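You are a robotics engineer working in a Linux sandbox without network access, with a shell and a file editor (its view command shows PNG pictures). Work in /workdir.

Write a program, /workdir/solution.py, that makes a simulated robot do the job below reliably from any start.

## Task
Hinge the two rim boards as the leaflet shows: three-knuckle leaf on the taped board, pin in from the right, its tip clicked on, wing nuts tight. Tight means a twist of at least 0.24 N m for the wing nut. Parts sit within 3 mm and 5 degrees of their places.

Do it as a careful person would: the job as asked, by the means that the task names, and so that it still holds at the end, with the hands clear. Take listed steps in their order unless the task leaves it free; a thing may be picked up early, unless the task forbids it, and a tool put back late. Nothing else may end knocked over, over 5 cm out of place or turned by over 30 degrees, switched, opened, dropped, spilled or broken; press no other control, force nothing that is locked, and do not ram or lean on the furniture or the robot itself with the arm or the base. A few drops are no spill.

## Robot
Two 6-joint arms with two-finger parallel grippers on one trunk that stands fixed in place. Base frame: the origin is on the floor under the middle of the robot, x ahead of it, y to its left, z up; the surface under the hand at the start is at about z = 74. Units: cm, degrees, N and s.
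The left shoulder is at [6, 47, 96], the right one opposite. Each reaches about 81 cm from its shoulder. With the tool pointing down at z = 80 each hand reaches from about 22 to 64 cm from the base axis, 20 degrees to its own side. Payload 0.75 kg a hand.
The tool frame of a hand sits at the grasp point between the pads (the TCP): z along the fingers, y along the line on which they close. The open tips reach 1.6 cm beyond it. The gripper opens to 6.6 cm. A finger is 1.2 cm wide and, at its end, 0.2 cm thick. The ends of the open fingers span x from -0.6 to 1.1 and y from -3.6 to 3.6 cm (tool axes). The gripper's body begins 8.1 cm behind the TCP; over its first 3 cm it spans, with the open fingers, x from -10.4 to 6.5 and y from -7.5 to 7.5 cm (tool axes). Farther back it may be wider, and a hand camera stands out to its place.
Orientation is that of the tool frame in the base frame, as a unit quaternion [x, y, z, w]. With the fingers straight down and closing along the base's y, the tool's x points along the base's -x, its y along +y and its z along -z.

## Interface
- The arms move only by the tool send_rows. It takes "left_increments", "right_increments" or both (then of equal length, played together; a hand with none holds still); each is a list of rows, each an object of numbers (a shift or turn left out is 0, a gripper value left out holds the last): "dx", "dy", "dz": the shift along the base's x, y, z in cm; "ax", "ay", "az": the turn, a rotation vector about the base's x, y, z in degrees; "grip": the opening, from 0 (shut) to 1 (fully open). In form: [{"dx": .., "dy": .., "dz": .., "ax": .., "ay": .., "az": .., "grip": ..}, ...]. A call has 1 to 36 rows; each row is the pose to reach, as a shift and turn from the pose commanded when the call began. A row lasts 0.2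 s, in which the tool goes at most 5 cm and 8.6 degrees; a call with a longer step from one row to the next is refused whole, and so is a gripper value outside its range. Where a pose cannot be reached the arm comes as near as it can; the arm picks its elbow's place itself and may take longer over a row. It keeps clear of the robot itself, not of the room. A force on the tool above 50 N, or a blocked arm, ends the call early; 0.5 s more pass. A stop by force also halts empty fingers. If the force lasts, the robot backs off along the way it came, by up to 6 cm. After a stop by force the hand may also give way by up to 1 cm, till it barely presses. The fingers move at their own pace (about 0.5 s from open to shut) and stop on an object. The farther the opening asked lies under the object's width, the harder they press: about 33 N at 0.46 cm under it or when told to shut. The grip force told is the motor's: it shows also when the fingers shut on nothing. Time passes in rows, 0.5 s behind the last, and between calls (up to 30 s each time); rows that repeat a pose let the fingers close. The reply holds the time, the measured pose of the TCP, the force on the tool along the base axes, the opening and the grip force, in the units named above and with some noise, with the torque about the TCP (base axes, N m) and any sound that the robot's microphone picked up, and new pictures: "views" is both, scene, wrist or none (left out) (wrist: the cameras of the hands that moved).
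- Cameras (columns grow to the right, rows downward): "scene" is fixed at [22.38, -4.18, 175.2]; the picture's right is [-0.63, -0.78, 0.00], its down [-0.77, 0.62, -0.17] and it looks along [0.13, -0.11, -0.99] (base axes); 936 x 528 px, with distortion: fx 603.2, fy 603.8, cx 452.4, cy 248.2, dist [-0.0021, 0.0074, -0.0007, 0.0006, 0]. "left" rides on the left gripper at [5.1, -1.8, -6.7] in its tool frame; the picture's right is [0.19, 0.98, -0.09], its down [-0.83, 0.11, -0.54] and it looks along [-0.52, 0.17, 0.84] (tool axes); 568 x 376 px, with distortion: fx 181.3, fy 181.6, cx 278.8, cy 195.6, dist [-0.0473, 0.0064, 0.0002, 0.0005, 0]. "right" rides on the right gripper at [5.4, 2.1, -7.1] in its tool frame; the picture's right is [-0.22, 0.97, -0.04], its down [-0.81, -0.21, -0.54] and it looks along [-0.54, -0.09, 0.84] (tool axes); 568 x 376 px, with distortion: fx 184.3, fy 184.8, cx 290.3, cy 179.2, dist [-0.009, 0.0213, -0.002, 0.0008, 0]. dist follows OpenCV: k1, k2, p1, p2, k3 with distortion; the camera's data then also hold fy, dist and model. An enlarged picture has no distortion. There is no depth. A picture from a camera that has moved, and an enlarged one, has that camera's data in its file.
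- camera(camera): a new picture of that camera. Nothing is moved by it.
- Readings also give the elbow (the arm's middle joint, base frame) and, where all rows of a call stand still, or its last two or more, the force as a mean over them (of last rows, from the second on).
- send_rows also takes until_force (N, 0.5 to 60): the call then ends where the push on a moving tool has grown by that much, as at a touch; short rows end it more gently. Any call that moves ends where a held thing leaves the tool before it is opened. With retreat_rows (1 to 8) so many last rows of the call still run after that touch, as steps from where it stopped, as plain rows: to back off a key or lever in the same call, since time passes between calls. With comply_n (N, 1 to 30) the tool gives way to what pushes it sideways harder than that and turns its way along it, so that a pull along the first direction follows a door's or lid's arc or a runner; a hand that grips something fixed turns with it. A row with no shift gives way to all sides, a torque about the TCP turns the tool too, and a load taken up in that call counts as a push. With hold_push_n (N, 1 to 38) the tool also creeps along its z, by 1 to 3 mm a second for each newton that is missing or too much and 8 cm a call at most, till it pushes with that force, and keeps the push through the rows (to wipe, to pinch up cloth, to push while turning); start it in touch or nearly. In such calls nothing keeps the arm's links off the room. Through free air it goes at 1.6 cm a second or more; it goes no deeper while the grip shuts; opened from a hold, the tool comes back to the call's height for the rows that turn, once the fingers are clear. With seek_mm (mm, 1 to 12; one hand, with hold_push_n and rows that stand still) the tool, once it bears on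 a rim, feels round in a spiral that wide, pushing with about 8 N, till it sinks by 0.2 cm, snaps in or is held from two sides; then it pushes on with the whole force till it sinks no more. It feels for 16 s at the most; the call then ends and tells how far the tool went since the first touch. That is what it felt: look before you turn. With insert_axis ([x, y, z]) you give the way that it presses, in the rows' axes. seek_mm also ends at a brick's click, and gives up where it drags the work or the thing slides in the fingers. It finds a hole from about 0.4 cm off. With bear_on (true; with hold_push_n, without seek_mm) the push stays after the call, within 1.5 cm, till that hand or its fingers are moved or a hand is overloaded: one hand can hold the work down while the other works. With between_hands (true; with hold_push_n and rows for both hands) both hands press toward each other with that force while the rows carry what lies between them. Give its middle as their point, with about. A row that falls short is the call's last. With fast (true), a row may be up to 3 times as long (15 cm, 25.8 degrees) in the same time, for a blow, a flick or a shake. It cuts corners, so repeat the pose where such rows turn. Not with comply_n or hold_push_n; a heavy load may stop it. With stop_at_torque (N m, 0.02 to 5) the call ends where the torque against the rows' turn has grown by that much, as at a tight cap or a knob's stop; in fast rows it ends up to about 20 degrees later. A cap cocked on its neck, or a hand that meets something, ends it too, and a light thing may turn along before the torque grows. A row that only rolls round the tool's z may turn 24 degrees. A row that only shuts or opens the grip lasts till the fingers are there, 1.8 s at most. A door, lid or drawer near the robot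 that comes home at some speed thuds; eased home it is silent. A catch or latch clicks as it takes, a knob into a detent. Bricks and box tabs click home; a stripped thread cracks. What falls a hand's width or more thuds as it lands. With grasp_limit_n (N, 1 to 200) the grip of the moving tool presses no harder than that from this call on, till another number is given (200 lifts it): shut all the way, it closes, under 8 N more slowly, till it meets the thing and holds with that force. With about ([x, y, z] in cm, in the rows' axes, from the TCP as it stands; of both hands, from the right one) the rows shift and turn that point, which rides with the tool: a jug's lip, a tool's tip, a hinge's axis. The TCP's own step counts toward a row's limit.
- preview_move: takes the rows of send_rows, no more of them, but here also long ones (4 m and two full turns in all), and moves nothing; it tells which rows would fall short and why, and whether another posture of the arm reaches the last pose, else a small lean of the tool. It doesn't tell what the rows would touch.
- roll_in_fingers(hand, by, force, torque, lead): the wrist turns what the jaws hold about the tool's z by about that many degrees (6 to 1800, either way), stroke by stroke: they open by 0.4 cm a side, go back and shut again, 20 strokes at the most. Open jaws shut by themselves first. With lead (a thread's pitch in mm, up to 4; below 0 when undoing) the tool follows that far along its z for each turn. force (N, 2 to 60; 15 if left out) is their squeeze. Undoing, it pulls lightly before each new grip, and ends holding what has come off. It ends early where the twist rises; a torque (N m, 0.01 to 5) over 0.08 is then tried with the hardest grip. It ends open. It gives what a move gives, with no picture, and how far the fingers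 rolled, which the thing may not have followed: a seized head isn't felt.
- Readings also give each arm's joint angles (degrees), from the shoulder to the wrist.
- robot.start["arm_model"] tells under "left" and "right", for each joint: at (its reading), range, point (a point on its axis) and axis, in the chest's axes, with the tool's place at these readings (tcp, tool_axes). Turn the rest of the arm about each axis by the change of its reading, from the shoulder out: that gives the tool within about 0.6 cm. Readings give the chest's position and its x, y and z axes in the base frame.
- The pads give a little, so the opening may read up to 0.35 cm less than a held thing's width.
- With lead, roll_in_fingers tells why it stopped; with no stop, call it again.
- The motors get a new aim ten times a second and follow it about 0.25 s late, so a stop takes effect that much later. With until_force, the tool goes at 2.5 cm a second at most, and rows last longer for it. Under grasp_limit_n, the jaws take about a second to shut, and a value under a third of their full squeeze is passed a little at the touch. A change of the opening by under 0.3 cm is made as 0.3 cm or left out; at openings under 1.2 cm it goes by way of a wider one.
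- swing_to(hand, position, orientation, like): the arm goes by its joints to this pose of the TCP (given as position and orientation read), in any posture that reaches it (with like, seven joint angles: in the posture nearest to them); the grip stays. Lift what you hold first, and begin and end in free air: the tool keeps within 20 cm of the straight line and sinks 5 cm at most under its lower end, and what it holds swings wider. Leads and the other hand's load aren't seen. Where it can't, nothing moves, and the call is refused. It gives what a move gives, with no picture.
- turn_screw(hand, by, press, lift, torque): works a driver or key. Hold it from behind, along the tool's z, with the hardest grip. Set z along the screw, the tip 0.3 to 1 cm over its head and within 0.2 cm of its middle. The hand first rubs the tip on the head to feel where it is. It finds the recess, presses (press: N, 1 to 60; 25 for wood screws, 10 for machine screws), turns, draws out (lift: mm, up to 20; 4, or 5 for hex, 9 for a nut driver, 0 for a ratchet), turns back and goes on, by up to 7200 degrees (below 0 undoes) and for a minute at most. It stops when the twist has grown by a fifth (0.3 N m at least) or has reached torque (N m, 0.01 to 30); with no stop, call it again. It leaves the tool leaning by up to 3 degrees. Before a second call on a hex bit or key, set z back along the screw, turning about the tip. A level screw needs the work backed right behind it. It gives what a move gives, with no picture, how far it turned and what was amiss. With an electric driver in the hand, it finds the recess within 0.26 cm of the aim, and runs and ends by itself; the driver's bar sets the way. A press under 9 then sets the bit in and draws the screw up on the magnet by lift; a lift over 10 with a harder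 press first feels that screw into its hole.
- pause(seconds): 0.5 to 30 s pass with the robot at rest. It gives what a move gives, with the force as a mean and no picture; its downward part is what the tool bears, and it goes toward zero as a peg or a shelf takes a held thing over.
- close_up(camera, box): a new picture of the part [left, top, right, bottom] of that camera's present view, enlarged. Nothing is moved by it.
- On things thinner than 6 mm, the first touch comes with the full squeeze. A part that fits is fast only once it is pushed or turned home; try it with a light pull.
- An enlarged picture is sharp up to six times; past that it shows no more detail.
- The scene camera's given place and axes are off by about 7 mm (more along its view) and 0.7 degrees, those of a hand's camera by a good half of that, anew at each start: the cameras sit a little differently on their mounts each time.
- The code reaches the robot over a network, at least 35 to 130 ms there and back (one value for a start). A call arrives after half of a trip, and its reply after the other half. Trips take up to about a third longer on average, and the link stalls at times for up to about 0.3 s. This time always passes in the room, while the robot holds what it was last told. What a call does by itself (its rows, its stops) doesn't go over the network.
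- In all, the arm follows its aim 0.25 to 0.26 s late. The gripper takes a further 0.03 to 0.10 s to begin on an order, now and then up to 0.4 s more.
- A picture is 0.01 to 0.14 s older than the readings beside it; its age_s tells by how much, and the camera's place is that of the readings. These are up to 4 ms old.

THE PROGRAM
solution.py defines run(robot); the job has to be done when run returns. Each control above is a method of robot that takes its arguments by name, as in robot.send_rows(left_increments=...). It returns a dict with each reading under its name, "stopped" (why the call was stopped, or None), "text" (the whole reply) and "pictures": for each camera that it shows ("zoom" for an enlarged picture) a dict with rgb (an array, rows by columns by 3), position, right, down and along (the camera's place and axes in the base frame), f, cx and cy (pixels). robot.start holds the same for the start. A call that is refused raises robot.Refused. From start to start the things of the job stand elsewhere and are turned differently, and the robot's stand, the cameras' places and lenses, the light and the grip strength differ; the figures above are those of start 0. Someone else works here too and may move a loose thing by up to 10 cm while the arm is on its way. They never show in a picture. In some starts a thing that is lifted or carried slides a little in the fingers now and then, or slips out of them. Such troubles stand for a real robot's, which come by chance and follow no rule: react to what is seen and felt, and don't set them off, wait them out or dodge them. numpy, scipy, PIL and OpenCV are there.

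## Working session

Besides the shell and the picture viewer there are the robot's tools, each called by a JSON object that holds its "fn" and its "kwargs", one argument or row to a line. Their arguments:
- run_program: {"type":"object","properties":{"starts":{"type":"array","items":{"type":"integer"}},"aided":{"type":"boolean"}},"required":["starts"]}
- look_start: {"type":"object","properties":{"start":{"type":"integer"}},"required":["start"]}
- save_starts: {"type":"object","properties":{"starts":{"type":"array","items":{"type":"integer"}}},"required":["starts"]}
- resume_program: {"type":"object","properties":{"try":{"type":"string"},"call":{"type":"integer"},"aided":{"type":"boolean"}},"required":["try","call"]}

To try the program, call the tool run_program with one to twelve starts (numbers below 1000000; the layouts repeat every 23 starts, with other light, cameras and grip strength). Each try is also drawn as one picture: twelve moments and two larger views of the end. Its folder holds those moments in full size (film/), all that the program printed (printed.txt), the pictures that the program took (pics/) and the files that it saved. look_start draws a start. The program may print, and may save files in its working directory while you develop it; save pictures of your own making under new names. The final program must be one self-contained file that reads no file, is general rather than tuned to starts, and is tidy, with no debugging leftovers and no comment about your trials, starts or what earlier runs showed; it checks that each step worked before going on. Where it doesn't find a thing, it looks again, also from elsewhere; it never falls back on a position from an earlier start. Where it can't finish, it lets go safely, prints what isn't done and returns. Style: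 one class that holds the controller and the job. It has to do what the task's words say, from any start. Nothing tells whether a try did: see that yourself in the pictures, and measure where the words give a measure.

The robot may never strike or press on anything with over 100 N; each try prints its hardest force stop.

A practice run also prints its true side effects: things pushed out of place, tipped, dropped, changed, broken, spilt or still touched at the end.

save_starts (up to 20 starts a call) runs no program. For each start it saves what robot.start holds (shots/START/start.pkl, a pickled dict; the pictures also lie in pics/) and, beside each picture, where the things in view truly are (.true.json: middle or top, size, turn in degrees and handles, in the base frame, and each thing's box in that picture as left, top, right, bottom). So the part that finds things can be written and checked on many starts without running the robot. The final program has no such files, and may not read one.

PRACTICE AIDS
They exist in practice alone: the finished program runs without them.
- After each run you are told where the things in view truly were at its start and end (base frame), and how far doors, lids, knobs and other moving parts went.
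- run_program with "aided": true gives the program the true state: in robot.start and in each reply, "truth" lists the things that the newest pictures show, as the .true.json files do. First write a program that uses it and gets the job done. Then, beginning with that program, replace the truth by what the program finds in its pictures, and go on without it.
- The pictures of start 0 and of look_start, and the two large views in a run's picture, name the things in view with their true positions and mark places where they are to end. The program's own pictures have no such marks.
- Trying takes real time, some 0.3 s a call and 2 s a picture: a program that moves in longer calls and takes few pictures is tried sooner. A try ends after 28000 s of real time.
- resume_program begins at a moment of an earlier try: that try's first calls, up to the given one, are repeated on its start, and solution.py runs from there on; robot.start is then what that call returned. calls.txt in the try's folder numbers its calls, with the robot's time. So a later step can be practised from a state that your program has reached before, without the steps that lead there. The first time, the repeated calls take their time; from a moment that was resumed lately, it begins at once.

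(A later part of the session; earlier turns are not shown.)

```bash
cd /workdir && ls && wc -l src/* && cat go.sh mk.sh o.sh && cat src/10_geom.py src/15_kin.py src/20_shapes.py
```

```text
__pycache__
dev
go.sh
last.sh
mk.sh
o.sh
pics
re.sh
runs
shots
solution.py
src
start0
   65 src/10_geom.py
   62 src/15_kin.py
  170 src/20_shapes.py
  226 src/30_vision.py
  418 src/40_base.py
  182 src/50_find.py
   56 src/55_locate.py
   82 src/60_plan.py
  150 src/70_handle.py
  284 src/80_fit.py
   41 src/90_job.py
 1736 total
#!/bin/bash
cd /workdir; if [ -n "$1" ]; then grep "CHECKPOINT $2 " runs/$1/out.txt; echo "def run(robot): go(robot,'$1/ck_$2.pkl')" | ./mk.sh; else echo "def run(robot): go(robot)" | ./mk.sh; fi
#!/bin/bash
# development build: sources + wrapper + experiment read from stdin
cd /workdir; cat src/*.py dev/wrap.py - > solution.py; python3 -m py_compile solution.py
#!/bin/bash
# log of the latest run, and a montage of its overlays (last N)
cd /workdir; d=${4:-$(./last.sh | head -1)}; grep -vE "${3:-creep}" $d/out.txt | tr -s ' ' | cut -c1-220 | tail -${2:-40}; python3 dev/mont.py dev/a.jpg 4 360 $(ls $d/o/*.jpg | tail -${1:-8}) 2>/dev/null
"""Fit a loose-pin stage hinge to two boards: leaves, pin, tip and four wing nuts.

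Lengths are in cm, angles in degrees, poses are 4x4 matrices. The parts are found by
fitting the outlines of their models to the edges in the pictures.
"""
from itertools import product
from types import SimpleNamespace

import cv2
import numpy as np
from scipy.optimize import least_squares
from scipy.spatial import ConvexHull
from scipy.spatial.transform import Rotation

# ---------------------------------------------------------------- poses

HANDS = ("left", "right")
UP = np.array([0.0, 0.0, 1.0])
inv = np.linalg.inv
norm = np.linalg.norm


def shift(x=0.0, y=0.0, z=0.0):
    pose = np.eye(4)
    pose[:3, 3] = x, y, z
    return pose


def turn(x=0.0, y=0.0, z=0.0):
    """The pose of a rotation vector."""
    pose = np.eye(4)
    pose[:3, :3] = cv2.Rodrigues(np.radians([float(x), float(y), float(z)]))[0]
    return pose


def nudged(pose, change):
    """The pose shifted by change[:3] and turned about its own origin by change[3:6]."""
    out = turn(*change[3:6]) @ pose
    out[:3, 3] = pose[:3, 3] + change[:3]
    return out


def gap(start, end):
    """The change for which nudged(start, change) is end."""
    spin = Rotation.from_matrix(end[:3, :3] @ start[:3, :3].T).as_rotvec(degrees=True)
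    return np.r_[end[:3, 3] - start[:3, 3], spin]


def apply(pose, points):
    """Points moved by one pose, or rows of points moved by each of many poses."""
    offset = pose[:3, 3] if pose.ndim == 2 else pose[..., None, :3, 3]
    return np.asarray(points) @ pose[..., :3, :3].swapaxes(-1, -2) + offset


def heading(vector):
    return np.degrees(np.arctan2(vector[1], vector[0]))


def angle(a, b):
    return np.degrees(np.arctan2(norm(np.cross(a, b)), np.dot(a, b)))


def wrapped(degrees, period=360.0):
    return (degrees + period / 2) % period - period / 2


# ---------------------------------------------------------------- kinematics
# Joints: waist, shoulder, elbow, forearm roll, wrist pitch, wrist roll.

UPPER_ARM = np.array([6.0, 0.0, 30.0])
FOREARM, HAND = 30.0, 19.98
JOINT_LOW = np.array([-120, -60, 28, -150, 12, -168])
JOINT_HIGH = np.array([120, 64, 150, 150, 118, 168])
STIFFNESS = np.radians([125, 265, 250, 78, 108, 14.4])  # N m per degree
ROLL = np.eye(6)[5]


def forward(shoulder, q):
    return (shift(*shoulder) @ turn(z=q[0]) @ turn(y=q[1]) @ shift(*UPPER_ARM) @ turn(y=q[2] - 90)
            @ shift(FOREARM) @ turn(x=q[3]) @ turn(y=q[4]) @ turn(x=q[5]) @ shift(HAND)
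            @ turn(y=90))


def inverse(shoulder, pose):
    """Joint angles for tool poses, elbow up and wrist bent forward; NaN out of reach."""
    x, y, z = np.moveaxis(pose[..., :3, 3] - HAND * pose[..., :3, 2] - shoulder, -1, 0)
    span, upper = np.sqrt(x * x + y * y + z * z), norm(UPPER_ARM)
    span = np.where((span > 5) & (span < upper + FOREARM), span, np.nan)
    waist, rise = np.arctan2(y, x), np.arcsin(z / span)
    at_shoulder, at_wrist = (np.arccos((a * a + span * span - b * b) / (2 * a * span))
                             for a, b in ((upper, FOREARM), (FOREARM, upper)))
    lean = np.arctan2(UPPER_ARM[2], UPPER_ARM[0]) - rise - at_shoulder
    droop = at_wrist - rise
    ahead = np.stack([np.cos(droop) * np.cos(waist), np.cos(droop) * np.sin(waist),
                      -np.sin(droop)], axis=-1)
    aside = np.stack([-np.sin(waist), np.cos(waist), 0 * waist], axis=-1)
    m = np.stack([ahead, aside, np.cross(ahead, aside)], axis=-2) @ pose[..., :3, :3]
    return np.degrees(np.stack([
        waist, lean, np.pi / 2 + droop - lean, np.arctan2(m[..., 1, 2], -m[..., 2, 2]),
        np.arccos(np.clip(m[..., 0, 2], -1, 1)), np.arctan2(m[..., 0, 1], -m[..., 0, 0])], axis=-1))


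def joint_room(q):
    """How far joint angles stay inside their working ranges; negative outside."""
    return np.nan_to_num(np.minimum(q - JOINT_LOW, JOINT_HIGH - q).min(axis=-1), nan=-90)


def jacobian(shoulder, q, point=(0, 0, 0)):
    """Shift of a point of the tool, and the tool's turn, per degree of each joint."""
    pose, *moved = (forward(shoulder, q + 0.01 * e) @ shift(*point) for e in np.eye(7, 6, -1))
    return np.array([gap(pose, other) for other in moved]).T / 0.01


def arm_balls(shoulder, q):
    """Centres and radii of balls that enclose an arm."""
    tool = forward(shoulder, q)
    elbow = apply(shift(*shoulder) @ turn(z=q[0]) @ turn(y=q[1]), UPPER_ARM)
    hand = apply(tool, [(0, 0, -HAND), (0, 4, -10), (0, -4, -10), (-7, 0, -11), (3, 0, -8),
                        (0, 0, -3)])
    centres = np.vstack([np.linspace(shoulder, elbow, 6), np.linspace(elbow, hand[0], 6), hand])
    return centres, np.r_[[6.0] * 13, 4.5, 4.5, 4.5, 4.0, 4.0]


def pointing(point, bearing, tilt, roll=0.0):
    """Tool pose at a point, its fingers tilted from straight down towards a bearing."""
    return shift(*point) @ turn(z=bearing) @ turn(y=180 - tilt) @ turn(z=roll)


# ---------------------------------------------------------------- shapes
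# Dimensions are those of a kit of size 1; the size of the kit at hand is measured.
# Board frame: origin on the top at the middle of the seam, x towards the tape, z up.

BOARD = np.array([10.9, 6.95, 3.7])
STUD_X, STUD_Y, STUD_HEIGHT = 3.38, 2.87, 0.95
PLATE = 0.27
AXIS_HEIGHT = 0.87
HINGE_END = 4.35
PIN_LENGTH = 9.86
CAP_LENGTH, CAP_RADIUS = 1.78, 0.735
NUT_SPAN, PITCH = 3.2, 0.1
OPEN, FORK, FORK_PLAY = 6.6, 1.8, 42
FINGER_END = np.array([0.34, 0.0, 1.57])
NAMES = {"leaf3": "three-knuckle leaf", "leaf2": "two-knuckle leaf", "pin": "pin",
         "tip": "pin tip", "nut": "wing nut"}
# Each kind of part, how many there are, and the least score at which one counts as seen.
KIT = (("leaf3", 1, 0.45), ("leaf2", 1, 0.45), ("pin", 1, 0.6), ("nut", 4, 0.55), ("tip", 1, 0.65))
REGRIP = 4.0  # what a put-down costs in a plan
TIGHT = 0.55  # N m as read: well above the 0.24 asked for, since the reading includes friction


def solid(points):
    """A convex body: its corners and its face planes."""
    hull = ConvexHull(points)
    return hull.points[hull.vertices], np.unique(hull.equations.round(6), axis=0)


def box(xs, ys, zs):
    return np.array([(x, y, z) for x in xs for y in ys for z in zs], float)


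def ring(radius, z, centre=(0.0, 0.0)):
    a = np.linspace(0, 2 * np.pi, 33)
    return np.c_[centre[0] + radius * np.cos(a), centre[1] + radius * np.sin(a), np.full(33, z)]


def lathe(profile, centre=(0.0, 0.0)):
    """Corners of the body that (radius, z) pairs make when spun about z."""
    return np.vstack([ring(radius, z, centre) for radius, z in profile])


def make_shape(size, bodies, marks=()):
    """Convex bodies, whose silhouettes show, and lines that show on their faces."""
    return SimpleNamespace(solids=[solid(size * body) for body in bodies],
                           marks=[size * np.array(mark, float) for mark in marks])


def board_shape(size):
    length, width, height = BOARD
    studs = [lathe([(0.29, 0), (0.29, STUD_HEIGHT - 0.07), (0.22, STUD_HEIGHT)], (x, y))
             for x in (-STUD_X, STUD_X) for y in (-STUD_Y, STUD_Y)]
    block = np.vstack([box((-length, length), (-width, width), (-height, -0.1)),
                       box((0.1 - length, length - 0.1), (0.1 - width, width - 0.1), [0])])
    lines = [[(x, 0.2 - width, 0), (x, width - 0.2, 0)] for x in (-0.11, 0.11, 8.075, 10.23)]
    return make_shape(size, [block] + studs, lines)


def leaf_shape(size, knuckles):
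    """Origin under the middle of the hinge axis, the plate towards x."""
    barrel = apply(shift(z=AXIS_HEIGHT) @ turn(x=90), lathe([(0.6, -0.81), (0.6, 0.81)]))
    bodies = [box((0.72, 4.95), (-4.37, 4.37), (0, PLATE))]
    for y in (np.arange(knuckles) - (knuckles - 1) / 2) * 3.53:
        web = box((0.4, 0.8), (-0.81, 0.81), (0.05, 0.45))
        bodies.append(np.vstack([barrel, web]) + (0, y, 0))
    return make_shape(size, bodies, [ring(0.35, PLATE, (STUD_X, y)) for y in (-STUD_Y, STUD_Y)])


def cap_body():
    return lathe([(CAP_RADIUS, 0), (CAP_RADIUS, -1.47), (0.48, -CAP_LENGTH)])


def pin_shape(size):
    """Origin under the head, z towards the point."""
    shaft = lathe([(0.3, 0), (0.3, PIN_LENGTH - 0.6), (0.15, PIN_LENGTH)])
    return make_shape(size, [cap_body(), shaft])


def tip_shape(size):
    """Origin in the mouth of the bore, z out of it."""
    return make_shape(size, [cap_body()])


def nut_shape(size):
    """Origin in the middle of the seat, z up the bore, the wings along y."""
    edge = [(0.5, 0.12), (0.79, 0.12), (1.57, 0.9), (1.59, 1.49), (1.54, 1.67), (1.375, 1.77),
            (1.12, 1.775), (0.95, 1.68), (0.5, 0.96)]
    wing = np.array([(x, y, z) for x in (-0.14, 0.14) for y, z in edge])
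    hub = lathe([(0.635, 0), (0.54, 0.92)])
    return make_shape(size, [hub, wing, wing * (1, -1, 1)], [ring(0.33, 0), ring(0.33, 0.92)])


def finger_shape(width):
    """Both fingers at an opening, in the tool's frame."""
    root = [(1.72, 0.66, -5), (-2.56, 0.66, -5), (2.12, 3.08, -5), (-2.0, 3.08, -5)]
    finger = np.vstack([box((-0.17, 0.84), (0, 0.18), [FINGER_END[2]]), root]) + (0, width / 2, 0)
    return make_shape(1, [finger, finger * (1, -1, 1)])


def stances(kind, size):
    """The ways a part rests on a level surface, with its middle over the origin."""
    if kind == "nut":
        poses = [shift(-0.8, 0, 0.635) @ turn(y=90), np.eye(4)]
    elif kind == "tip":
        poses = [shift(CAP_LENGTH / 2, 0, CAP_RADIUS) @ turn(y=90), turn(y=180)]
    elif kind == "pin":
        poses = [shift(-4, 0, CAP_RADIUS) @ turn(y=92)]
    else:
        poses = [shift(-2.2)]
    return [shift(*pose[:3, 3] * (size - 1)) @ pose for pose in poses]


def spins(kind):
    """Turns of a part that leave it looking the same."""
    return np.array([turn(z=z) for z in range(0, 360, 12 if kind in ("pin", "tip") else 360)])


def corners_of(shape):
    return np.vstack([corners for corners, _ in shape.solids])


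def grips_for(kind, size):
    """Ways to hold a part: the tool's poses in the part's frame, the widths, and costs."""
    rows = []

    def add(centre, frame, width, leans, bites, cost=0.0):
        for lean, flip, (aside, depth) in product(leans, (0, 180), bites):
            pose = (shift(*size * np.array(centre)) @ frame @ turn(y=180 + lean) @ turn(z=flip)
                    @ shift(*(aside, 0, depth) - FINGER_END))
            rows.append((pose, width * size, cost + 0.5 * abs(aside) + 0.5 * (bites[0][1] - depth)))

    if kind == "nut":
        add((0, 0, 1.2), turn(), NUT_SPAN, range(-130, 131, 10),
            [(0, 0.7), (0, 0.4), (0.3, 0.3), (-0.3, 0.3)])
        add((0, 0, 0.55), turn(x=90), 1.15, np.r_[-120:-59:15, 60:121:15], [(0, 0.25)], 1.5)
    elif kind in ("pin", "tip"):
        add((0, 0, -0.95), turn(), 2 * CAP_RADIUS, range(50, 181 if kind == "tip" else 136, 5),
            [(0, 0.45), (0, 0.3)])
    else:
        leans = np.arange(-45, 46, 7.5)
        if kind == "leaf3":
            add((0, 0, AXIS_HEIGHT), turn(), 1.62, leans, [(0, 0.1)])
        else:
            add((0, 0, AXIS_HEIGHT), turn(), 5.15, leans, [(0, -0.17)])
        for y, cant in product([0] if kind == "leaf3" else [-1.765, 1.765], (0, -15, -30, -42)):
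            add((0, y, AXIS_HEIGHT), turn(y=cant) @ turn(z=90), 1.2, range(-30, 31, 15),
                [(0, 0.3)], 1.0)
    poses, widths, costs = map(np.array, zip(*rows))
    return SimpleNamespace(poses=poses, widths=widths, costs=costs)


def push_poses():
    """Tool poses in which a side of the shut fingers bears on the origin along z, and costs."""
    faces = ((0, 11, (0.98, 0)), (180, 20, (-0.42, 0)), (-90, 24, (0.28, 0.49)), (90, 24, (0.28, -0.49)))
    rows = [(spin @ turn(y=270 + slope + lean) @ turn(z=roll + skew) @ shift(-x, -y, -0.87),
             (lean / 10) ** 2 + (skew / 12) ** 2)
            for spin, (roll, slope, (x, y)), lean, skew
            in product(spins("tip"), faces, (-6, 0, 6, 12), (-12, 0, 12))]
    return map(np.array, zip(*rows))


def hand_points(width):
    """Outermost points of the fingers, for one or many openings, and of the hand's body."""
    finger = np.vstack([box((-0.17, 0.84), (0, 0.2), [1.57]), box((-0.75, 1.15), [0.9], [0]),
                        box((-1.5, 1.55), [1.75], [-2]), box((-2.6, 2.1), [3.1], [-5])])
    finger = finger + np.multiply.outer(width, [[0, 0.5, 0]])
    body = np.vstack([box((-10.4, -6), (-2.5, 2.5), [-8.8]), box((-3, 3), (-7.5, 7.5), [-8.1]),
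                      box([6.5], (-3, 3), [-6]), box((-4, 4), (-4, 4), [-18])])
    return np.concatenate([finger, finger * (1, -1, 1)], axis=-2), body
```

```bash
cd /workdir && cat src/40_base.py src/50_find.py
```

```text
# ---------------------------------------------------------------- the job


class StageHinge:
    """The controller of the two arms and the job they do."""

    def __init__(self, robot):
        self.robot = robot
        self.state = robot.start
        self.lenses = robot.start["pictures"]
        self.scene_pose = make_view(self.lenses["scene"]).pose
        self.arms = [self.make_arm(hand) for hand in HANDS]
        self.left, self.right = self.arms
        self.board = self.table = self.table_colour = None
        self.loose, self.fitted, self.ghosts, self.heard = [], [], [], ""
        self.bare = np.zeros(GRID.shape[:2], bool)
        self.heights = self.ceiling = np.full(GRID.shape[:2], 85.0, np.float32)
        self.done = 0
        self.resize(1.0)

    def make_arm(self, hand):
        start = self.robot.start
        arm = SimpleNamespace(name=hand, aim=None, errors=np.zeros(9), load=None, parked=False)
        arm.side = 1 if hand == "left" else -1
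        arm.shoulder = np.add(start["chest position"], start["arm_model"][hand]["point"][1])
        arm.told_mount = inv(self.reading(arm)) @ make_view(self.lenses[hand]).pose
        arm.mount = arm.told_mount
        arm.drag = np.zeros((2, 6))
        arm.fingers_seen = arm.bearing = None
        return arm

    def resize(self, size):
        self.size = size
        self.shapes = {"board": board_shape(size), "leaf3": leaf_shape(size, 3),
                       "leaf2": leaf_shape(size, 2), "pin": pin_shape(size),
                       "tip": tip_shape(size), "nut": nut_shape(size)}

    # ------------------------------------------------------------ where the hands are

    def reading(self, arm):
        pose = shift(*self.state[arm.name + "_position"])
        pose[:3, :3] = Rotation.from_quat(self.state[arm.name + "_orientation"]).as_matrix()
        return pose

    def joints(self, arm):
        return inverse(arm.shoulder, self.reading(arm))

    def width(self, arm):
        return self.state[arm.name + "_gripper_width"]

    @staticmethod
    def joint_errors(arm, q, errors):
        """True minus read joint angles: fixed offsets, and sag under the links' weight."""
        pose, slope = forward(arm.shoulder, q), np.zeros(6)
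        for joint, sag in zip((1, 3, 4), errors[6:]):
            lower = forward(arm.shoulder, q + np.eye(6)[joint])[2, 3] - pose[2, 3]
            slope[joint] = -sag * lower
        return errors[:6] + slope

    def true_pose(self, arm, q):
        return forward(arm.shoulder, q + self.joint_errors(arm, q, arm.errors))

    def tool(self, arm):
        return self.true_pose(arm, self.joints(arm))

    def solve(self, arm, pose):
        """The joint readings at which the tool truly has this pose."""
        q = inverse(arm.shoulder, pose)
        if np.isnan(q).any():
            raise RuntimeError(f"the {arm.name} hand does not reach that far")
        return q - self.joint_errors(arm, q - arm.errors[:6], arm.errors)

    # ------------------------------------------------------------ motion

    @staticmethod
    def lags(arm, q):
        """Joint readings minus commands at rest, after a rising and after a falling command."""
        lean, droop = np.radians([q[1], q[1] + q[2] - 90])
        lever = 6 * np.cos(lean) + 30 * np.sin(lean) + 18 * np.cos(droop) + 1
        return arm.drag + [[-0.1, 0.017 * lever - 0.4, 0.15, 0, 0, 0],
                           [0.1, 0.053 * lever + 0.6, 0.75, 0, 0, 0]]

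    def take_aim(self, arm):
        """Make the commanded pose known again, by commanding the arm to stay where it is."""
        if arm.aim is None:
            aim = self.joints(arm) - self.lags(arm, self.joints(arm)).mean(axis=0)
            pose = forward(arm.shoulder, aim)
            self.state = self.robot.swing_to(
                hand=arm.name, position=pose[:3, 3].tolist(),
                orientation=Rotation.from_matrix(pose[:3, :3]).as_quat().tolist())
            arm.aim = aim

    def play(self, moves, grip=None, **options):
        """Play (arm, joint commands) pairs together, a row for each command; False if cut short."""
        for first in range(0, len(moves[0][1]), 36):
            rows = {}
            for arm, path in moves:
                start = forward(arm.shoulder, arm.aim)
                changes = [gap(start, forward(arm.shoulder, q)) for q in path[first:first + 36]]
                extra = {} if grip is None else {"grip": float(np.clip(grip / OPEN, 0, 1))}
                rows[arm.name + "_increments"] = [
                    dict(zip(("dx", "dy", "dz", "ax", "ay", "az"), change.tolist()), **extra)
                    for change in changes]
            self.state = self.robot.send_rows(**rows, **options)
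            self.heard += self.state["text"].partition("heard:")[2]
            whole = not self.state["stopped"] and "out of reach" not in self.state["text"]
            for arm, path in moves:
                arm.aim = path[first:first + 36][-1] if whole else None
                arm.parked = False
            if not whole:
                return False
        return True

    def commands(self, arm, route, pace):
        """Commands that take the joints along a route, each joint led by its lag."""
        self.take_aim(arm)
        q, aim, path = self.joints(arm), arm.aim, []
        anchor, sense = q, np.zeros(6)
        for goal in route:
            going = np.abs(goal - anchor) > 0.1
            sense = np.where(going, np.sign(goal - anchor), sense)
            anchor = np.where(going, goal, anchor)
            rising, falling = self.lags(arm, goal)
            lag = (rising + falling + sense * (rising - falling)) / 2
            if np.abs(q - lag - aim).max() > 0.7:
                path += self.steps(arm, aim, q - lag, 1.0)
                aim = q - lag
            path += self.steps(arm, aim, goal - lag, pace)
            q, aim = goal, goal - lag
        return path

    @staticmethod
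    def steps(arm, start, end, pace):
        """Evenly spaced joint commands, each within pace times the longest row."""
        rates = [jacobian(arm.shoulder, start + t * (end - start)) @ (end - start)
                 for t in (0, 0.5, 1)]
        rows = max(max(norm(rate[:3]) / 4.5, norm(rate[3:]) / 7.8) for rate in rates)
        return list(np.linspace(start, end, int(rows / pace) + 2)[1:])

    def follow(self, arm, route, pace=1.0, **options):
        path = self.commands(arm, route, pace)
        return self.play([(arm, path + path[-1:] * 2)], **options)

    def glide(self, arm, goal, pace=0.4, **options):
        """Move the tool along a straight line."""
        start = self.tool(arm)
        change = gap(start, goal)
        count = int(max(norm(change[:3]) / 4.4, norm(change[3:]) / 7.6) / pace) + 1
        route = [self.solve(arm, nudged(start, change * (i + 1) / count)) for i in range(count)]
        return self.follow(arm, route, pace, **options)

    def trim(self, arm, miss, point, within):
        """Shift a point of the tool a little, while the sticky shoulder stays where it is.

        Commanded turns are followed in coarse steps, so the command only shifts: the turn
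        that the other joints make is taken back inside the shoulder's friction band.
        """
        self.take_aim(arm)
        q = self.joints(arm)
        rising, falling = self.lags(arm, q)
        lag, slopes = q - arm.aim, jacobian(arm.shoulder, arm.aim)
        truly = jacobian(arm.shoulder, q + arm.errors[:6], point)[:3] * [1, 0, 1, 1, 1, 1]
        system = np.vstack([truly / np.c_[list(within)], 1e3 * slopes[3:]])
        for free in ([0, 1, 3, 4, 5], range(6)):
            step, slack = np.zeros(6), np.zeros(6)
            step[free] = np.linalg.lstsq(system[:, free], np.r_[0.8 * miss / within, 0, 0, 0])[0]
            if norm((truly @ step - 0.8 * miss) / within) < 0.6:
                break
        for joint, least in ((0, 0.02), (2, 0.05)):
            if abs(step[joint]) > least:
                way = np.sign(step[joint])
                edge = rising[joint] if way > 0 else falling[joint]
                slack[joint] = 0.6 * way * max(0, way * (lag[joint] - edge))
        step[free] -= np.linalg.lstsq(system[:, free], np.r_[0, 0, 0, system[3:] @ slack])[0]
        aim = inverse(arm.shoulder, shift(*slopes[:3] @ (step + slack))
                      @ forward(arm.shoulder, arm.aim))
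        if not rising[1] + 0.25 < q[1] - aim[1] < falling[1] - 0.25:
            aim = arm.aim + step + slack
            aim[1] = q[1] - (rising[1] + falling[1]) / 2
        return self.play([(arm, [aim] * 2)])

    def settle(self, arm, target, point=FINGER_END, within=(0.05, 0.05, 0.2), tries=20):
        """Bring a point of the tool to within so much of a target, along each axis."""
        for _ in range(tries):
            miss = target - apply(self.tool(arm), point)
            if norm(miss / within) < 1:
                return True
            self.trim(arm, miss * min(1, 0.6 / norm(miss)), point, within)
        return False

    def creep(self, arm, target, point, way, guided=0.0, step=0.15, give=0.55):
        """Ease a point of the tool along a line to a target; gives how far it falls short.

        The aim is corrected sideways after every step, except over the last stretch, on
        which the parts guide each other. The way ends early where it is blocked.
        """
        self.take_aim(arm)
        least, pressed, waited = np.inf, 0.0, 0
        while True:
            miss = target - apply(self.tool(arm), point)
            short = miss @ way
            aside = (miss - short * way) * (short > guided)
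            pressed = max(0.0, pressed - 2 * max(0.0, least - short))
            least = min(least, short)
            log('  creep', short, miss - short * way, pressed)  # DEV
            if short < 0.04 or pressed > give:
                return short
            waited = waited + 1 if norm(aside) > 0.06 and waited < 3 else 0
            ahead = 0.03 if waited else min(step, short + 0.02)
            pressed += ahead
            pose = shift(*ahead * way + 0.6 * aside.clip(-0.25, 0.25)) @ forward(arm.shoulder, arm.aim)
            if not self.play([(arm, [inverse(arm.shoulder, pose)])]):
                return (target - apply(self.tool(arm), point)) @ way

    def grip(self, arm, width, **options):
        self.take_aim(arm)
        self.play([(arm, [arm.aim] * 3)], grip=width, **options)
        return self.width(arm)

    def travel(self, arm, goal, **options):
        """Go by the joints to a pose, lifting the hand and its load over what is in the way."""
        start, end = self.joints(arm), self.solve(arm, goal)
        route = np.array([start] + self.steps(arm, start, end, 0.6 if arm.load else 0.85))
        points = np.vstack(hand_points(self.width(arm)))
        if arm.load:
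            points = np.vstack([points, apply(arm.load.hold, corners_of(self.shapes[arm.load.kind]))])
        spots = apply(np.array([self.true_pose(arm, q) for q in route]), points)
        lever = np.radians(norm((spots - arm.shoulder)[..., :2], axis=-1))
        need = ((lookup(self.ceiling, spots) - spots[..., 2]) / lever).max(axis=1).clip(0, 20)
        lift = np.minimum(np.maximum.accumulate(need), np.maximum.accumulate(need[::-1])[::-1])
        route = np.vstack([route - np.outer(lift, np.eye(6)[1]), end])
        if not self.follow(arm, route, **options):
            return False
        last, q = end - route[-3:-1][int(lift[-1] > 0)], self.joints(arm)
        surprise = q - arm.aim - self.lags(arm, q)
        arm.drag += 0.2 * np.clip(surprise, -0.6, 0.6) * [last > 0.5, last < -0.5]
        return True

    def other(self, arm):
        return self.right if arm is self.left else self.left

    def shaded(self, arm, q, points):
        """Which points an arm in this posture hides from the scene camera."""
        eye = self.scene_pose[:3, 3]
        centres, radii = arm_balls(arm.shoulder, q)
        along = (points - eye) @ (centres - eye).T / norm(points - eye, axis=-1, keepdims=True)
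        return ((along > 0) & (norm(centres - eye, axis=1) ** 2 - along ** 2 < radii ** 2)).any(-1)

    def park(self, arm):
        """Fold an arm away, to where it hides the least of the table."""
        if not arm.parked:
            self.withdraw(arm)
            table = box(range(28, 68, 3), range(-36, 36, 3), [75])
            poses = [shift(*arm.shoulder) @ turn(z=-arm.side * bearing) @ pointing((21, 0, z), 0, 0)
                     for z in (2, -5) for bearing in (0, 20, 40, 55)]
            self.travel(arm, min(poses, key=lambda pose: self.shaded(
                arm, inverse(arm.shoulder, pose), table).sum()))
            arm.parked = True

    # ------------------------------------------------------------ pictures

    def photo(self, arm, target, radius):
        """An enlarged picture round a point, by an arm's camera or (None) the scene camera."""
        name = arm.name if arm else "scene"
        lens = self.lenses[name]
        x, y, z = apply(inv(self.tool(arm) @ arm.mount if arm else self.scene_pose), target)
        size, z = np.array(lens["rgb"].shape[1::-1]), max(z, 1.0)
        bend = 1 + lens.get("dist", [0])[0] * min(1.5, (x * x + y * y) / (z * z))
        half = size * np.clip(radius * lens["f"] / z / size[1], 1 / 12, 0.45)
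        middle = np.array([lens["cx"], lens["cy"]]) + lens["f"] * bend * np.array([x, y]) / z
        middle = np.clip(middle, half, size - half - 1)
        reply = self.robot.close_up(camera=name, box=np.r_[middle - half, middle + half].tolist())
        view = make_view(reply["pictures"]["zoom"])
        view.pose = self.tool(arm) @ arm.mount if arm else self.scene_pose
        for other in self.arms:
            view.blockers.append((finger_shape(self.width(other)),
                                  inv(view.pose) @ self.tool(other), 0.08))
        return view

    @staticmethod
    def refit(views, shape, pose, spread, reaches=(16, 10, 6, 4, 3, 3), count=300):
        """A shape's pose fitted to pictures: the pose, its covariance and its support."""
        items = [(view, shape, lambda x, back=inv(view.pose): back @ nudged(pose, x), count)
                 for view in views]
        change, covariance, support = fit_edges(items, spread, reaches)
        return nudged(pose, change), covariance, support.max()

    # ------------------------------------------------------------ calibration

    def spot_board(self, arm):
        """Look for the blue tape, and for the outline of the boards round it."""
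        top = 77.5
        view = self.photo(arm, (50, 0, top), 45)
        red, green, blue = np.moveaxis(cv2.GaussianBlur(view.rgb, (0, 0), 1), 2, 0)
        mask = np.uint8((blue > 1.1 * red + 4) & (green > 0.95 * red))
        _, _, stats, centres = cv2.connectedComponentsWithStats(mask)
        for index in 1 + np.argsort(-stats[1:, cv2.CC_STAT_AREA])[:3]:
            ray = view.pose[:3, :3] @ np.r_[(centres[index] - view.centre) / view.f, 1]
            tape = view.pose[:3, 3] + ray * (top - view.pose[2, 3]) / ray[2]
< truncated lines 301-328 >
...ound")

    def sight_board(self, arm, rough):
        """The boards' pose as this arm's camera sees it now, with covariance and support."""
        shape = self.shapes["board"]
        view = self.photo(arm, self.board[:3, 3], 14)
        guesses = [self.board]
        if rough:
            poses = [self.board @ turn(z=yaw) for yaw in (0, -3, 3, -6, 6, -9, 9)]
            guesses += [pose for lift in (0, -1.5, 1.5) for _, pose
                        in search(view, shape, shift(z=lift) @ poses, 5, 0.35, keep=2)]
        fits = [self.refit([view], shape, guess, [1, 1, 1, 3, 3, 3], reaches, 600)
                for guess in guesses
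                for reaches in ((40, 25, 16, 10, 6, 4, 3, 3), (14, 10, 6, 4, 3, 3))]
        return view, *max(fits, key=lambda fit: fit[2])

    def calibrate(self):
        """Find the joints' errors, the cameras' places and the kit's size from board views."""
        sights, guess = [], (self.board, self.size)
        for arm in self.arms:
            self.park(self.other(arm))
            views = []
            for back, side, height, swing, tilt, roll in (
                    (14, 0, 17, 0, 8, 0), (10, 0, 12, 0, 15, 0), (4, 0, 12, 20, 32, 30),
                    (2, 0, 12, 0, 30, 100), (0, 0, 9, 0, 35, 160), (0, 0, 9, 25, 38, 180),
                    (20, 12, 12, -35, 5, 0), (20, -12, 12, 35, 5, 0), (4, 0, 12, -20, 32, -30),
                    (2, 0, 12, 0, 30, -100), (0, 0, 9, -25, 38, 180), (2, 0, 18, 0, 35, -160)):
                bearing = heading(self.board[:3, 3] - arm.shoulder)
                spot = self.board[:3, 3] + apply(turn(z=bearing), (-back, side, height))
                pose = pointing(spot, bearing + swing, tilt, roll)
                while norm(apply(pose, (0, 0, -HAND)) - arm.shoulder) > 58:
                    pose = shift(*apply(turn(z=bearing), (-1, 0, 0))) @ pose
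                if joint_room(self.solve(arm, pose)) < 0:
                    continue
                self.travel(arm, pose)
                view, seen, covariance, support = self.sight_board(arm, len(views) < 4)
                if support > 0.6:
                    views.append(view)
                    covariance = 4 * covariance + np.diag([0.03] * 3 + [0.12] * 3) ** 2
                    sights.append((arm, self.joints(arm), inv(view.pose) @ seen, self.size,
                                   inv(np.linalg.cholesky(covariance))))
                    self.adjust(sights, *guess)
            if len(views) < 5:
                raise RuntimeError(f"the {arm.name} camera does not see the boards")
            self.measure_fingers(arm)
            for _ in range(2):
                misfits = self.adjust(sights, *guess)
                sights = [sight for sight, misfit in zip(sights, misfits) if misfit < 6]
        self.sights = sights

    def measure_fingers(self, arm):
        """Find the fingertips in the hand camera's frame."""
        shots = []
        for width in (1.5, 4, OPEN):
            shape = finger_shape(self.grip(arm, width))
            view = self.photo(arm, apply(self.tool(arm), (0.5, 0, 0.5)), 1.2 + width / 3)
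            view.blockers = []
            shots.append((view, shape))
        best = 0.5
        for mount in (shift(z=z) @ arm.mount for z in (0, -0.3, 0.3)):
            change, _, support = fit_edges(
                [(*shot, lambda x: inv(nudged(mount, x)), 400) for shot in shots],
                [0.2] * 3 + [0.3] * 3, (45, 30, 20, 13, 8, 5, 3, 3))
            if support.mean() > best:
                best = support.mean()
                arm.fingers_seen = apply(inv(nudged(mount, change)), FINGER_END)

    def adjust(self, sights, board, size):
        """Fit the arms' errors and the boards' pose and size; gives each sight's misfit."""
        spread = np.r_[[0.7, 0.7, 0.7, 3, 3, 3, 0.3, 1, 1] * 2, [0.4] * 12, 2, 2, 1, 3, 0.02]

        def misfit(x):
            values = x * spread
            self.board = nudged(board, np.r_[values[30:33], 0, 0, values[33]])
            self.size = size + values[34]
            rows = [x]
            for index, arm in enumerate(self.arms):
                arm.errors = values[9 * index:][:9]
                arm.mount = nudged(arm.told_mount, values[18 + 6 * index:])
                if arm.fingers_seen is not None:
                    rows.append((apply(arm.mount, arm.fingers_seen) - FINGER_END) / 0.015)
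            for arm, q, seen, assumed, weight in sights:
                seen = shift(*seen[:3, 3] * (self.size / assumed - 1)) @ seen
                row = weight @ gap(self.board, self.true_pose(arm, q) @ arm.mount @ seen)
                rows.append(row / (1 + row @ row / 25) ** 0.25)
            return rows

        best = least_squares(lambda x: np.concatenate(misfit(x)), 0 * spread, method="lm", ftol=1e-4)
        rows = misfit(best.x)
        self.resize(self.size)
        return norm(rows[-len(sights):], axis=1)

    def align_scene(self):
        """Correct the scene camera's place, so that it agrees with the hands about the boards."""
        for arm in self.arms:
            self.park(arm)
        view, seen, _, support = self.sight_board(None, True)
        if support > 0.45:
            seen = self.refit([view], self.shapes["board"], shift(*seen[:3, 3])
                              @ turn(z=heading(seen[:, 0])), [1, 1, 1, 0.01, 0.01, 1])[0]
            self.scene_pose = self.board @ inv(seen) @ self.scene_pose
        self.table = self.board[2, 3] - BOARD[2] * self.size

    # ------------------------------------------------------------ finding the parts

    def middle(self, kind, pose):
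        corners = corners_of(self.shapes[kind])
        return apply(pose, (corners.min(axis=0) + corners.max(axis=0)) / 2)

    def over_board(self, spot, margin):
        return (np.abs(apply(inv(self.board), spot)) < BOARD * self.size + margin)[:2].all()

    def like_table(self, rgb):
        light = np.log((rgb.sum(axis=-1) + 10) / (self.table_colour.sum() + 10))
        alike = norm(hue(rgb) - hue(self.table_colour), axis=-1) < 0.16 + 0.12 * np.abs(light)
        return alike & (light < 0.55) & (light > -0.9)

    def map_table(self, views, hidden_cells):
        """Mark the cells in which pictures by one camera show the bare table."""
        grid = GRID + UP * self.table
        x, y, _ = np.moveaxis(apply(inv(self.board), grid), 2, 0)
        around = (x > -19) & (x < 9) & (np.abs(y) < 20) & ((np.abs(y) > 9) | (x < -12))
        tops = [(image, covered & ~hidden_cells)
                for image, covered in (from_above(view, grid, CELL) for view in views)]
        colours = np.vstack([image[covered & around] for image, covered in tops])
        if len(colours):
            self.table_colour = np.median(colours, axis=0)
            for image, covered in tops:
                self.bare |= covered & self.like_table(image) & (norm(edge_field(image), axis=2) < 0.3)

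    def likeness(self, view, kind, pose):
        """How well the colours on and round an outline suit the part, from -1 to 1."""
        shape = self.shapes[kind]
        yellow = -hue(colour_of(view, shape, pose)).sum()
        if kind not in ("pin", "tip"):
            return np.clip((0.9 - yellow) / 0.4, -1, 1)
        middle = apply(pose, (0, 0, -0.9))
        alone = lookup(self.bare, ring(2.3, 0) + middle).mean()
        return np.clip(min((yellow - 0.9) / 0.4, 2 * alone - (0.7 if kind == "tip" else 0)), -1, 1)

    def candidates(self, view, kind, spot, radius, keep):
        """Places near a spot where a part may lie, by its outline and its colours."""
        step, cell, lifts = {"nut": (12, 0.12, [0]), "tip": (15, 0.12, [0]),
                             "pin": (4, 0.2, [0.7])}.get(kind, (6, 0.22, [1.8, 0]))
        found, top = [], self.board[2, 3] - self.table
        if radius < 5 and self.over_board(spot, radius):
            lifts = lifts + [top]
        for lift, stance in product(lifts, stances(kind, self.size)):
            poses = [shift(*spot[:2], self.table + lift) @ turn(z=yaw) @ stance
                     for yaw in range(0, 360, step)]
            for score, pose in search(view, self.shapes[kind], poses, radius, cell, keep):
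                x, y, _ = apply(inv(self.board), self.middle(kind, pose))
                if x > -30 and (x < 13 or x < 20 and abs(y) > 12):
                    score += 0.15 * self.likeness(view, kind, pose)
                    found.append(SimpleNamespace(kind=kind, pose=pose, score=score))
        return sorted(found, key=lambda part: -part.score)

    def survey(self, close):
        """List the loose parts anew, by the scene camera or, from close by, the hands' cameras."""
        for arm in self.arms:
            self.park(arm)
        shots = [(self.photo(None, spot, 18), spot)
                 for spot in box((36, 60), (-40, -16, 8, 32), [self.table])]
        shade = [self.shaded(arm, self.joints(arm), GRID + UP * self.table) for arm in self.arms]
        self.bare &= shade[0] | shade[1]
        self.map_table([view for view, _ in shots], shade[0] | shade[1])
        for arm in self.arms if close else ():
            views = []
            for x, y in ((-17, 2), (-15, 21), (2, 14), (3, 28)):
                spot = np.r_[apply(self.board, (x, arm.side * y, 0))[:2], self.table]
                if self.look_at(arm, spot, 17):
                    views.append(self.photo(arm, spot, 16))
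                    shots.append((views[-1], spot))
            self.map_table(views, False)
            self.park(arm)
        self.loose = []
        for kind, count, least in KIT:
            count -= sum(part.kind == kind for part in self.fitted)
            found = [part for view, spot in shots if count
                     for part in self.candidates(view, kind, spot, 13, 10)]
            for part in sorted(found, key=lambda part: -part.score):
                if count and part.score > least and not self.explained(part):
                    self.loose.append(part)
                    count -= 1
        log('SURVEY', close, [(p.kind, round(float(p.score), 2), *self.middle(p.kind, p.pose)[:2].round().tolist()) for p in self.loose])  # DEV
        self.chart()

    def explained(self, part):
        """Whether a candidate is where another part lies, or where a close look found none."""
        middle = self.middle(part.kind, part.pose)
        for other in self.loose + self.fitted:
            if lookup(grown(footprint(apply(other.pose, corners_of(self.shapes[other.kind]))), 0.4),
                      middle):
                return True
        return any(kind == part.kind and norm(spot - middle) < 1 for kind, spot in self.ghosts)

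    def chart(self, without=None):
        """Heights that the fingers must clear, and the wider ones for the hand and for travel."""
        clutter = ~self.bare
        heights = np.full(clutter.shape, self.table, np.float32)
        things = self.loose + self.fitted + [SimpleNamespace(kind="board", pose=self.board)]
        for thing in things:
            shape = self.shapes[thing.kind]
            clutter &= ~grown(footprint(apply(thing.pose, corners_of(shape))), 1.4)
            for corners, _ in shape.solids if thing is not without else ():
                corners = apply(thing.pose, corners)
                heights = np.maximum(heights, footprint(corners) * np.float32(corners[:, 2].max()))
        clutter = grown(~grown(~clutter, 0.6), 0.6)
        behind = apply(inv(self.board), GRID)[..., 0] - 11
        self.heights = np.maximum(heights, np.float32(self.table + 2.0 * clutter))
        tall = np.float32(self.table + clutter * np.clip(3.2 + 2 * behind, 3.2, 16))
        self.ceiling = grown(np.maximum(heights, tall), 1.6) + 0.9

    def find(self, kind):
        for attempt in range(4):
            known = [part for part in self.loose if part.kind == kind]
            if known:
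                return known[0]
            if attempt == 2:
                self.ghosts = []
            if attempt < 3:
                self.survey(close=attempt > 0)
        raise RuntimeError(f"no loose {NAMES[kind]} was found")

    def look_at(self, arm, spot, distance):
        """Point an open hand at a spot from a distance, so that its camera sees it well."""
        bearing = heading(spot - arm.shoulder)
        poses = np.array([pointing(spot, bearing + swing, tilt, roll) @ shift(-x, 0, -distance)
                          for swing in (0, -25, 25) for tilt in range(0, 51, 10)
                          for roll in range(-150, 181, 30) for x in (0, -0.3 * distance)])
        rays = apply(poses, [arm.mount[:3, 3]])[:, 0] - spot
        costs = self.pose_costs(arm, poses, OPEN, UP) + 3 * norm(rays[:, :2], axis=1) / rays[:, 2]
        if np.isinf(costs.min()):
            return False
        self.park(self.other(arm))
        return self.travel(arm, poses[costs.argmin()], grip=OPEN)

    def sight(self, arm, part, radius):
        """Measure where a loose part lies, looking up to radius from where it was."""
        shape, middle = self.shapes[part.kind], self.middle(part.kind, part.pose)
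        extent = norm(np.ptp(corners_of(shape), axis=0)) / 2
        view = self.photo(arm, middle, extent + radius + 0.5)
        guesses = [part.pose] + [pose for _, pose in search(view, shape, [
            nudged(part.pose, np.r_[0, 0, 0, 0, 0, yaw]) for yaw in (0, -4, 4)], radius, 0.1)]
        guesses += [other.pose for other in self.candidates(view, part.kind, middle, radius, 2)[:3]]
        if part.kind == "nut":
            guesses = [guess @ turn(z=roll) for guess in guesses for roll in (0, -18, 18)]
        fits = [self.refit([view], shape, guess, [0.3, 0.3, 0.3, 3, 3, 8]) for guess in guesses]
        if part.kind == "pin":
            fits = [(pose, None, 0.4 * support + 0.6 * self.support(view, "tip", pose))
                    for pose, _, support in fits]
        pose, _, support = max(fits, key=lambda fit: fit[2])
        log('sight', part.kind, fits[0][2], support, gap(part.pose, pose), 'h', pose[2, 3] - self.table, pose[2, :3]); show(view, [(shape, pose)], part.kind)  # DEV
        if support > 0.5:
            part.pose = self.resting(part.kind, pose, view)
        return support > 0.5

    def support(self, view, kind, pose):
        """The share of a part's outline that lies on edges."""
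        return self.refit([view], self.shapes[kind], pose, [0.03] * 6, (4, 3))[2]

    def resting(self, kind, pose, view):
        """A seen pose set down on the surface under it, along the line of sight."""
        if kind not in ("nut", "tip"):
            return pose
        lowest = apply(pose, corners_of(self.shapes[kind]))[:, 2].min()
        ray = pose[:3, 3] - view.pose[:3, 3]
        for level in (self.table, self.board[2, 3]):
            if abs(level - lowest) < 0.45:
                pose = shift(*0.7 * ray * (level - lowest) / ray[2]) @ pose
        if abs(pose[2, 2]) < 0.7:
            pose = pose @ turn(z=wrapped(heading(pose[2, :2]), 180))
        return pose
```

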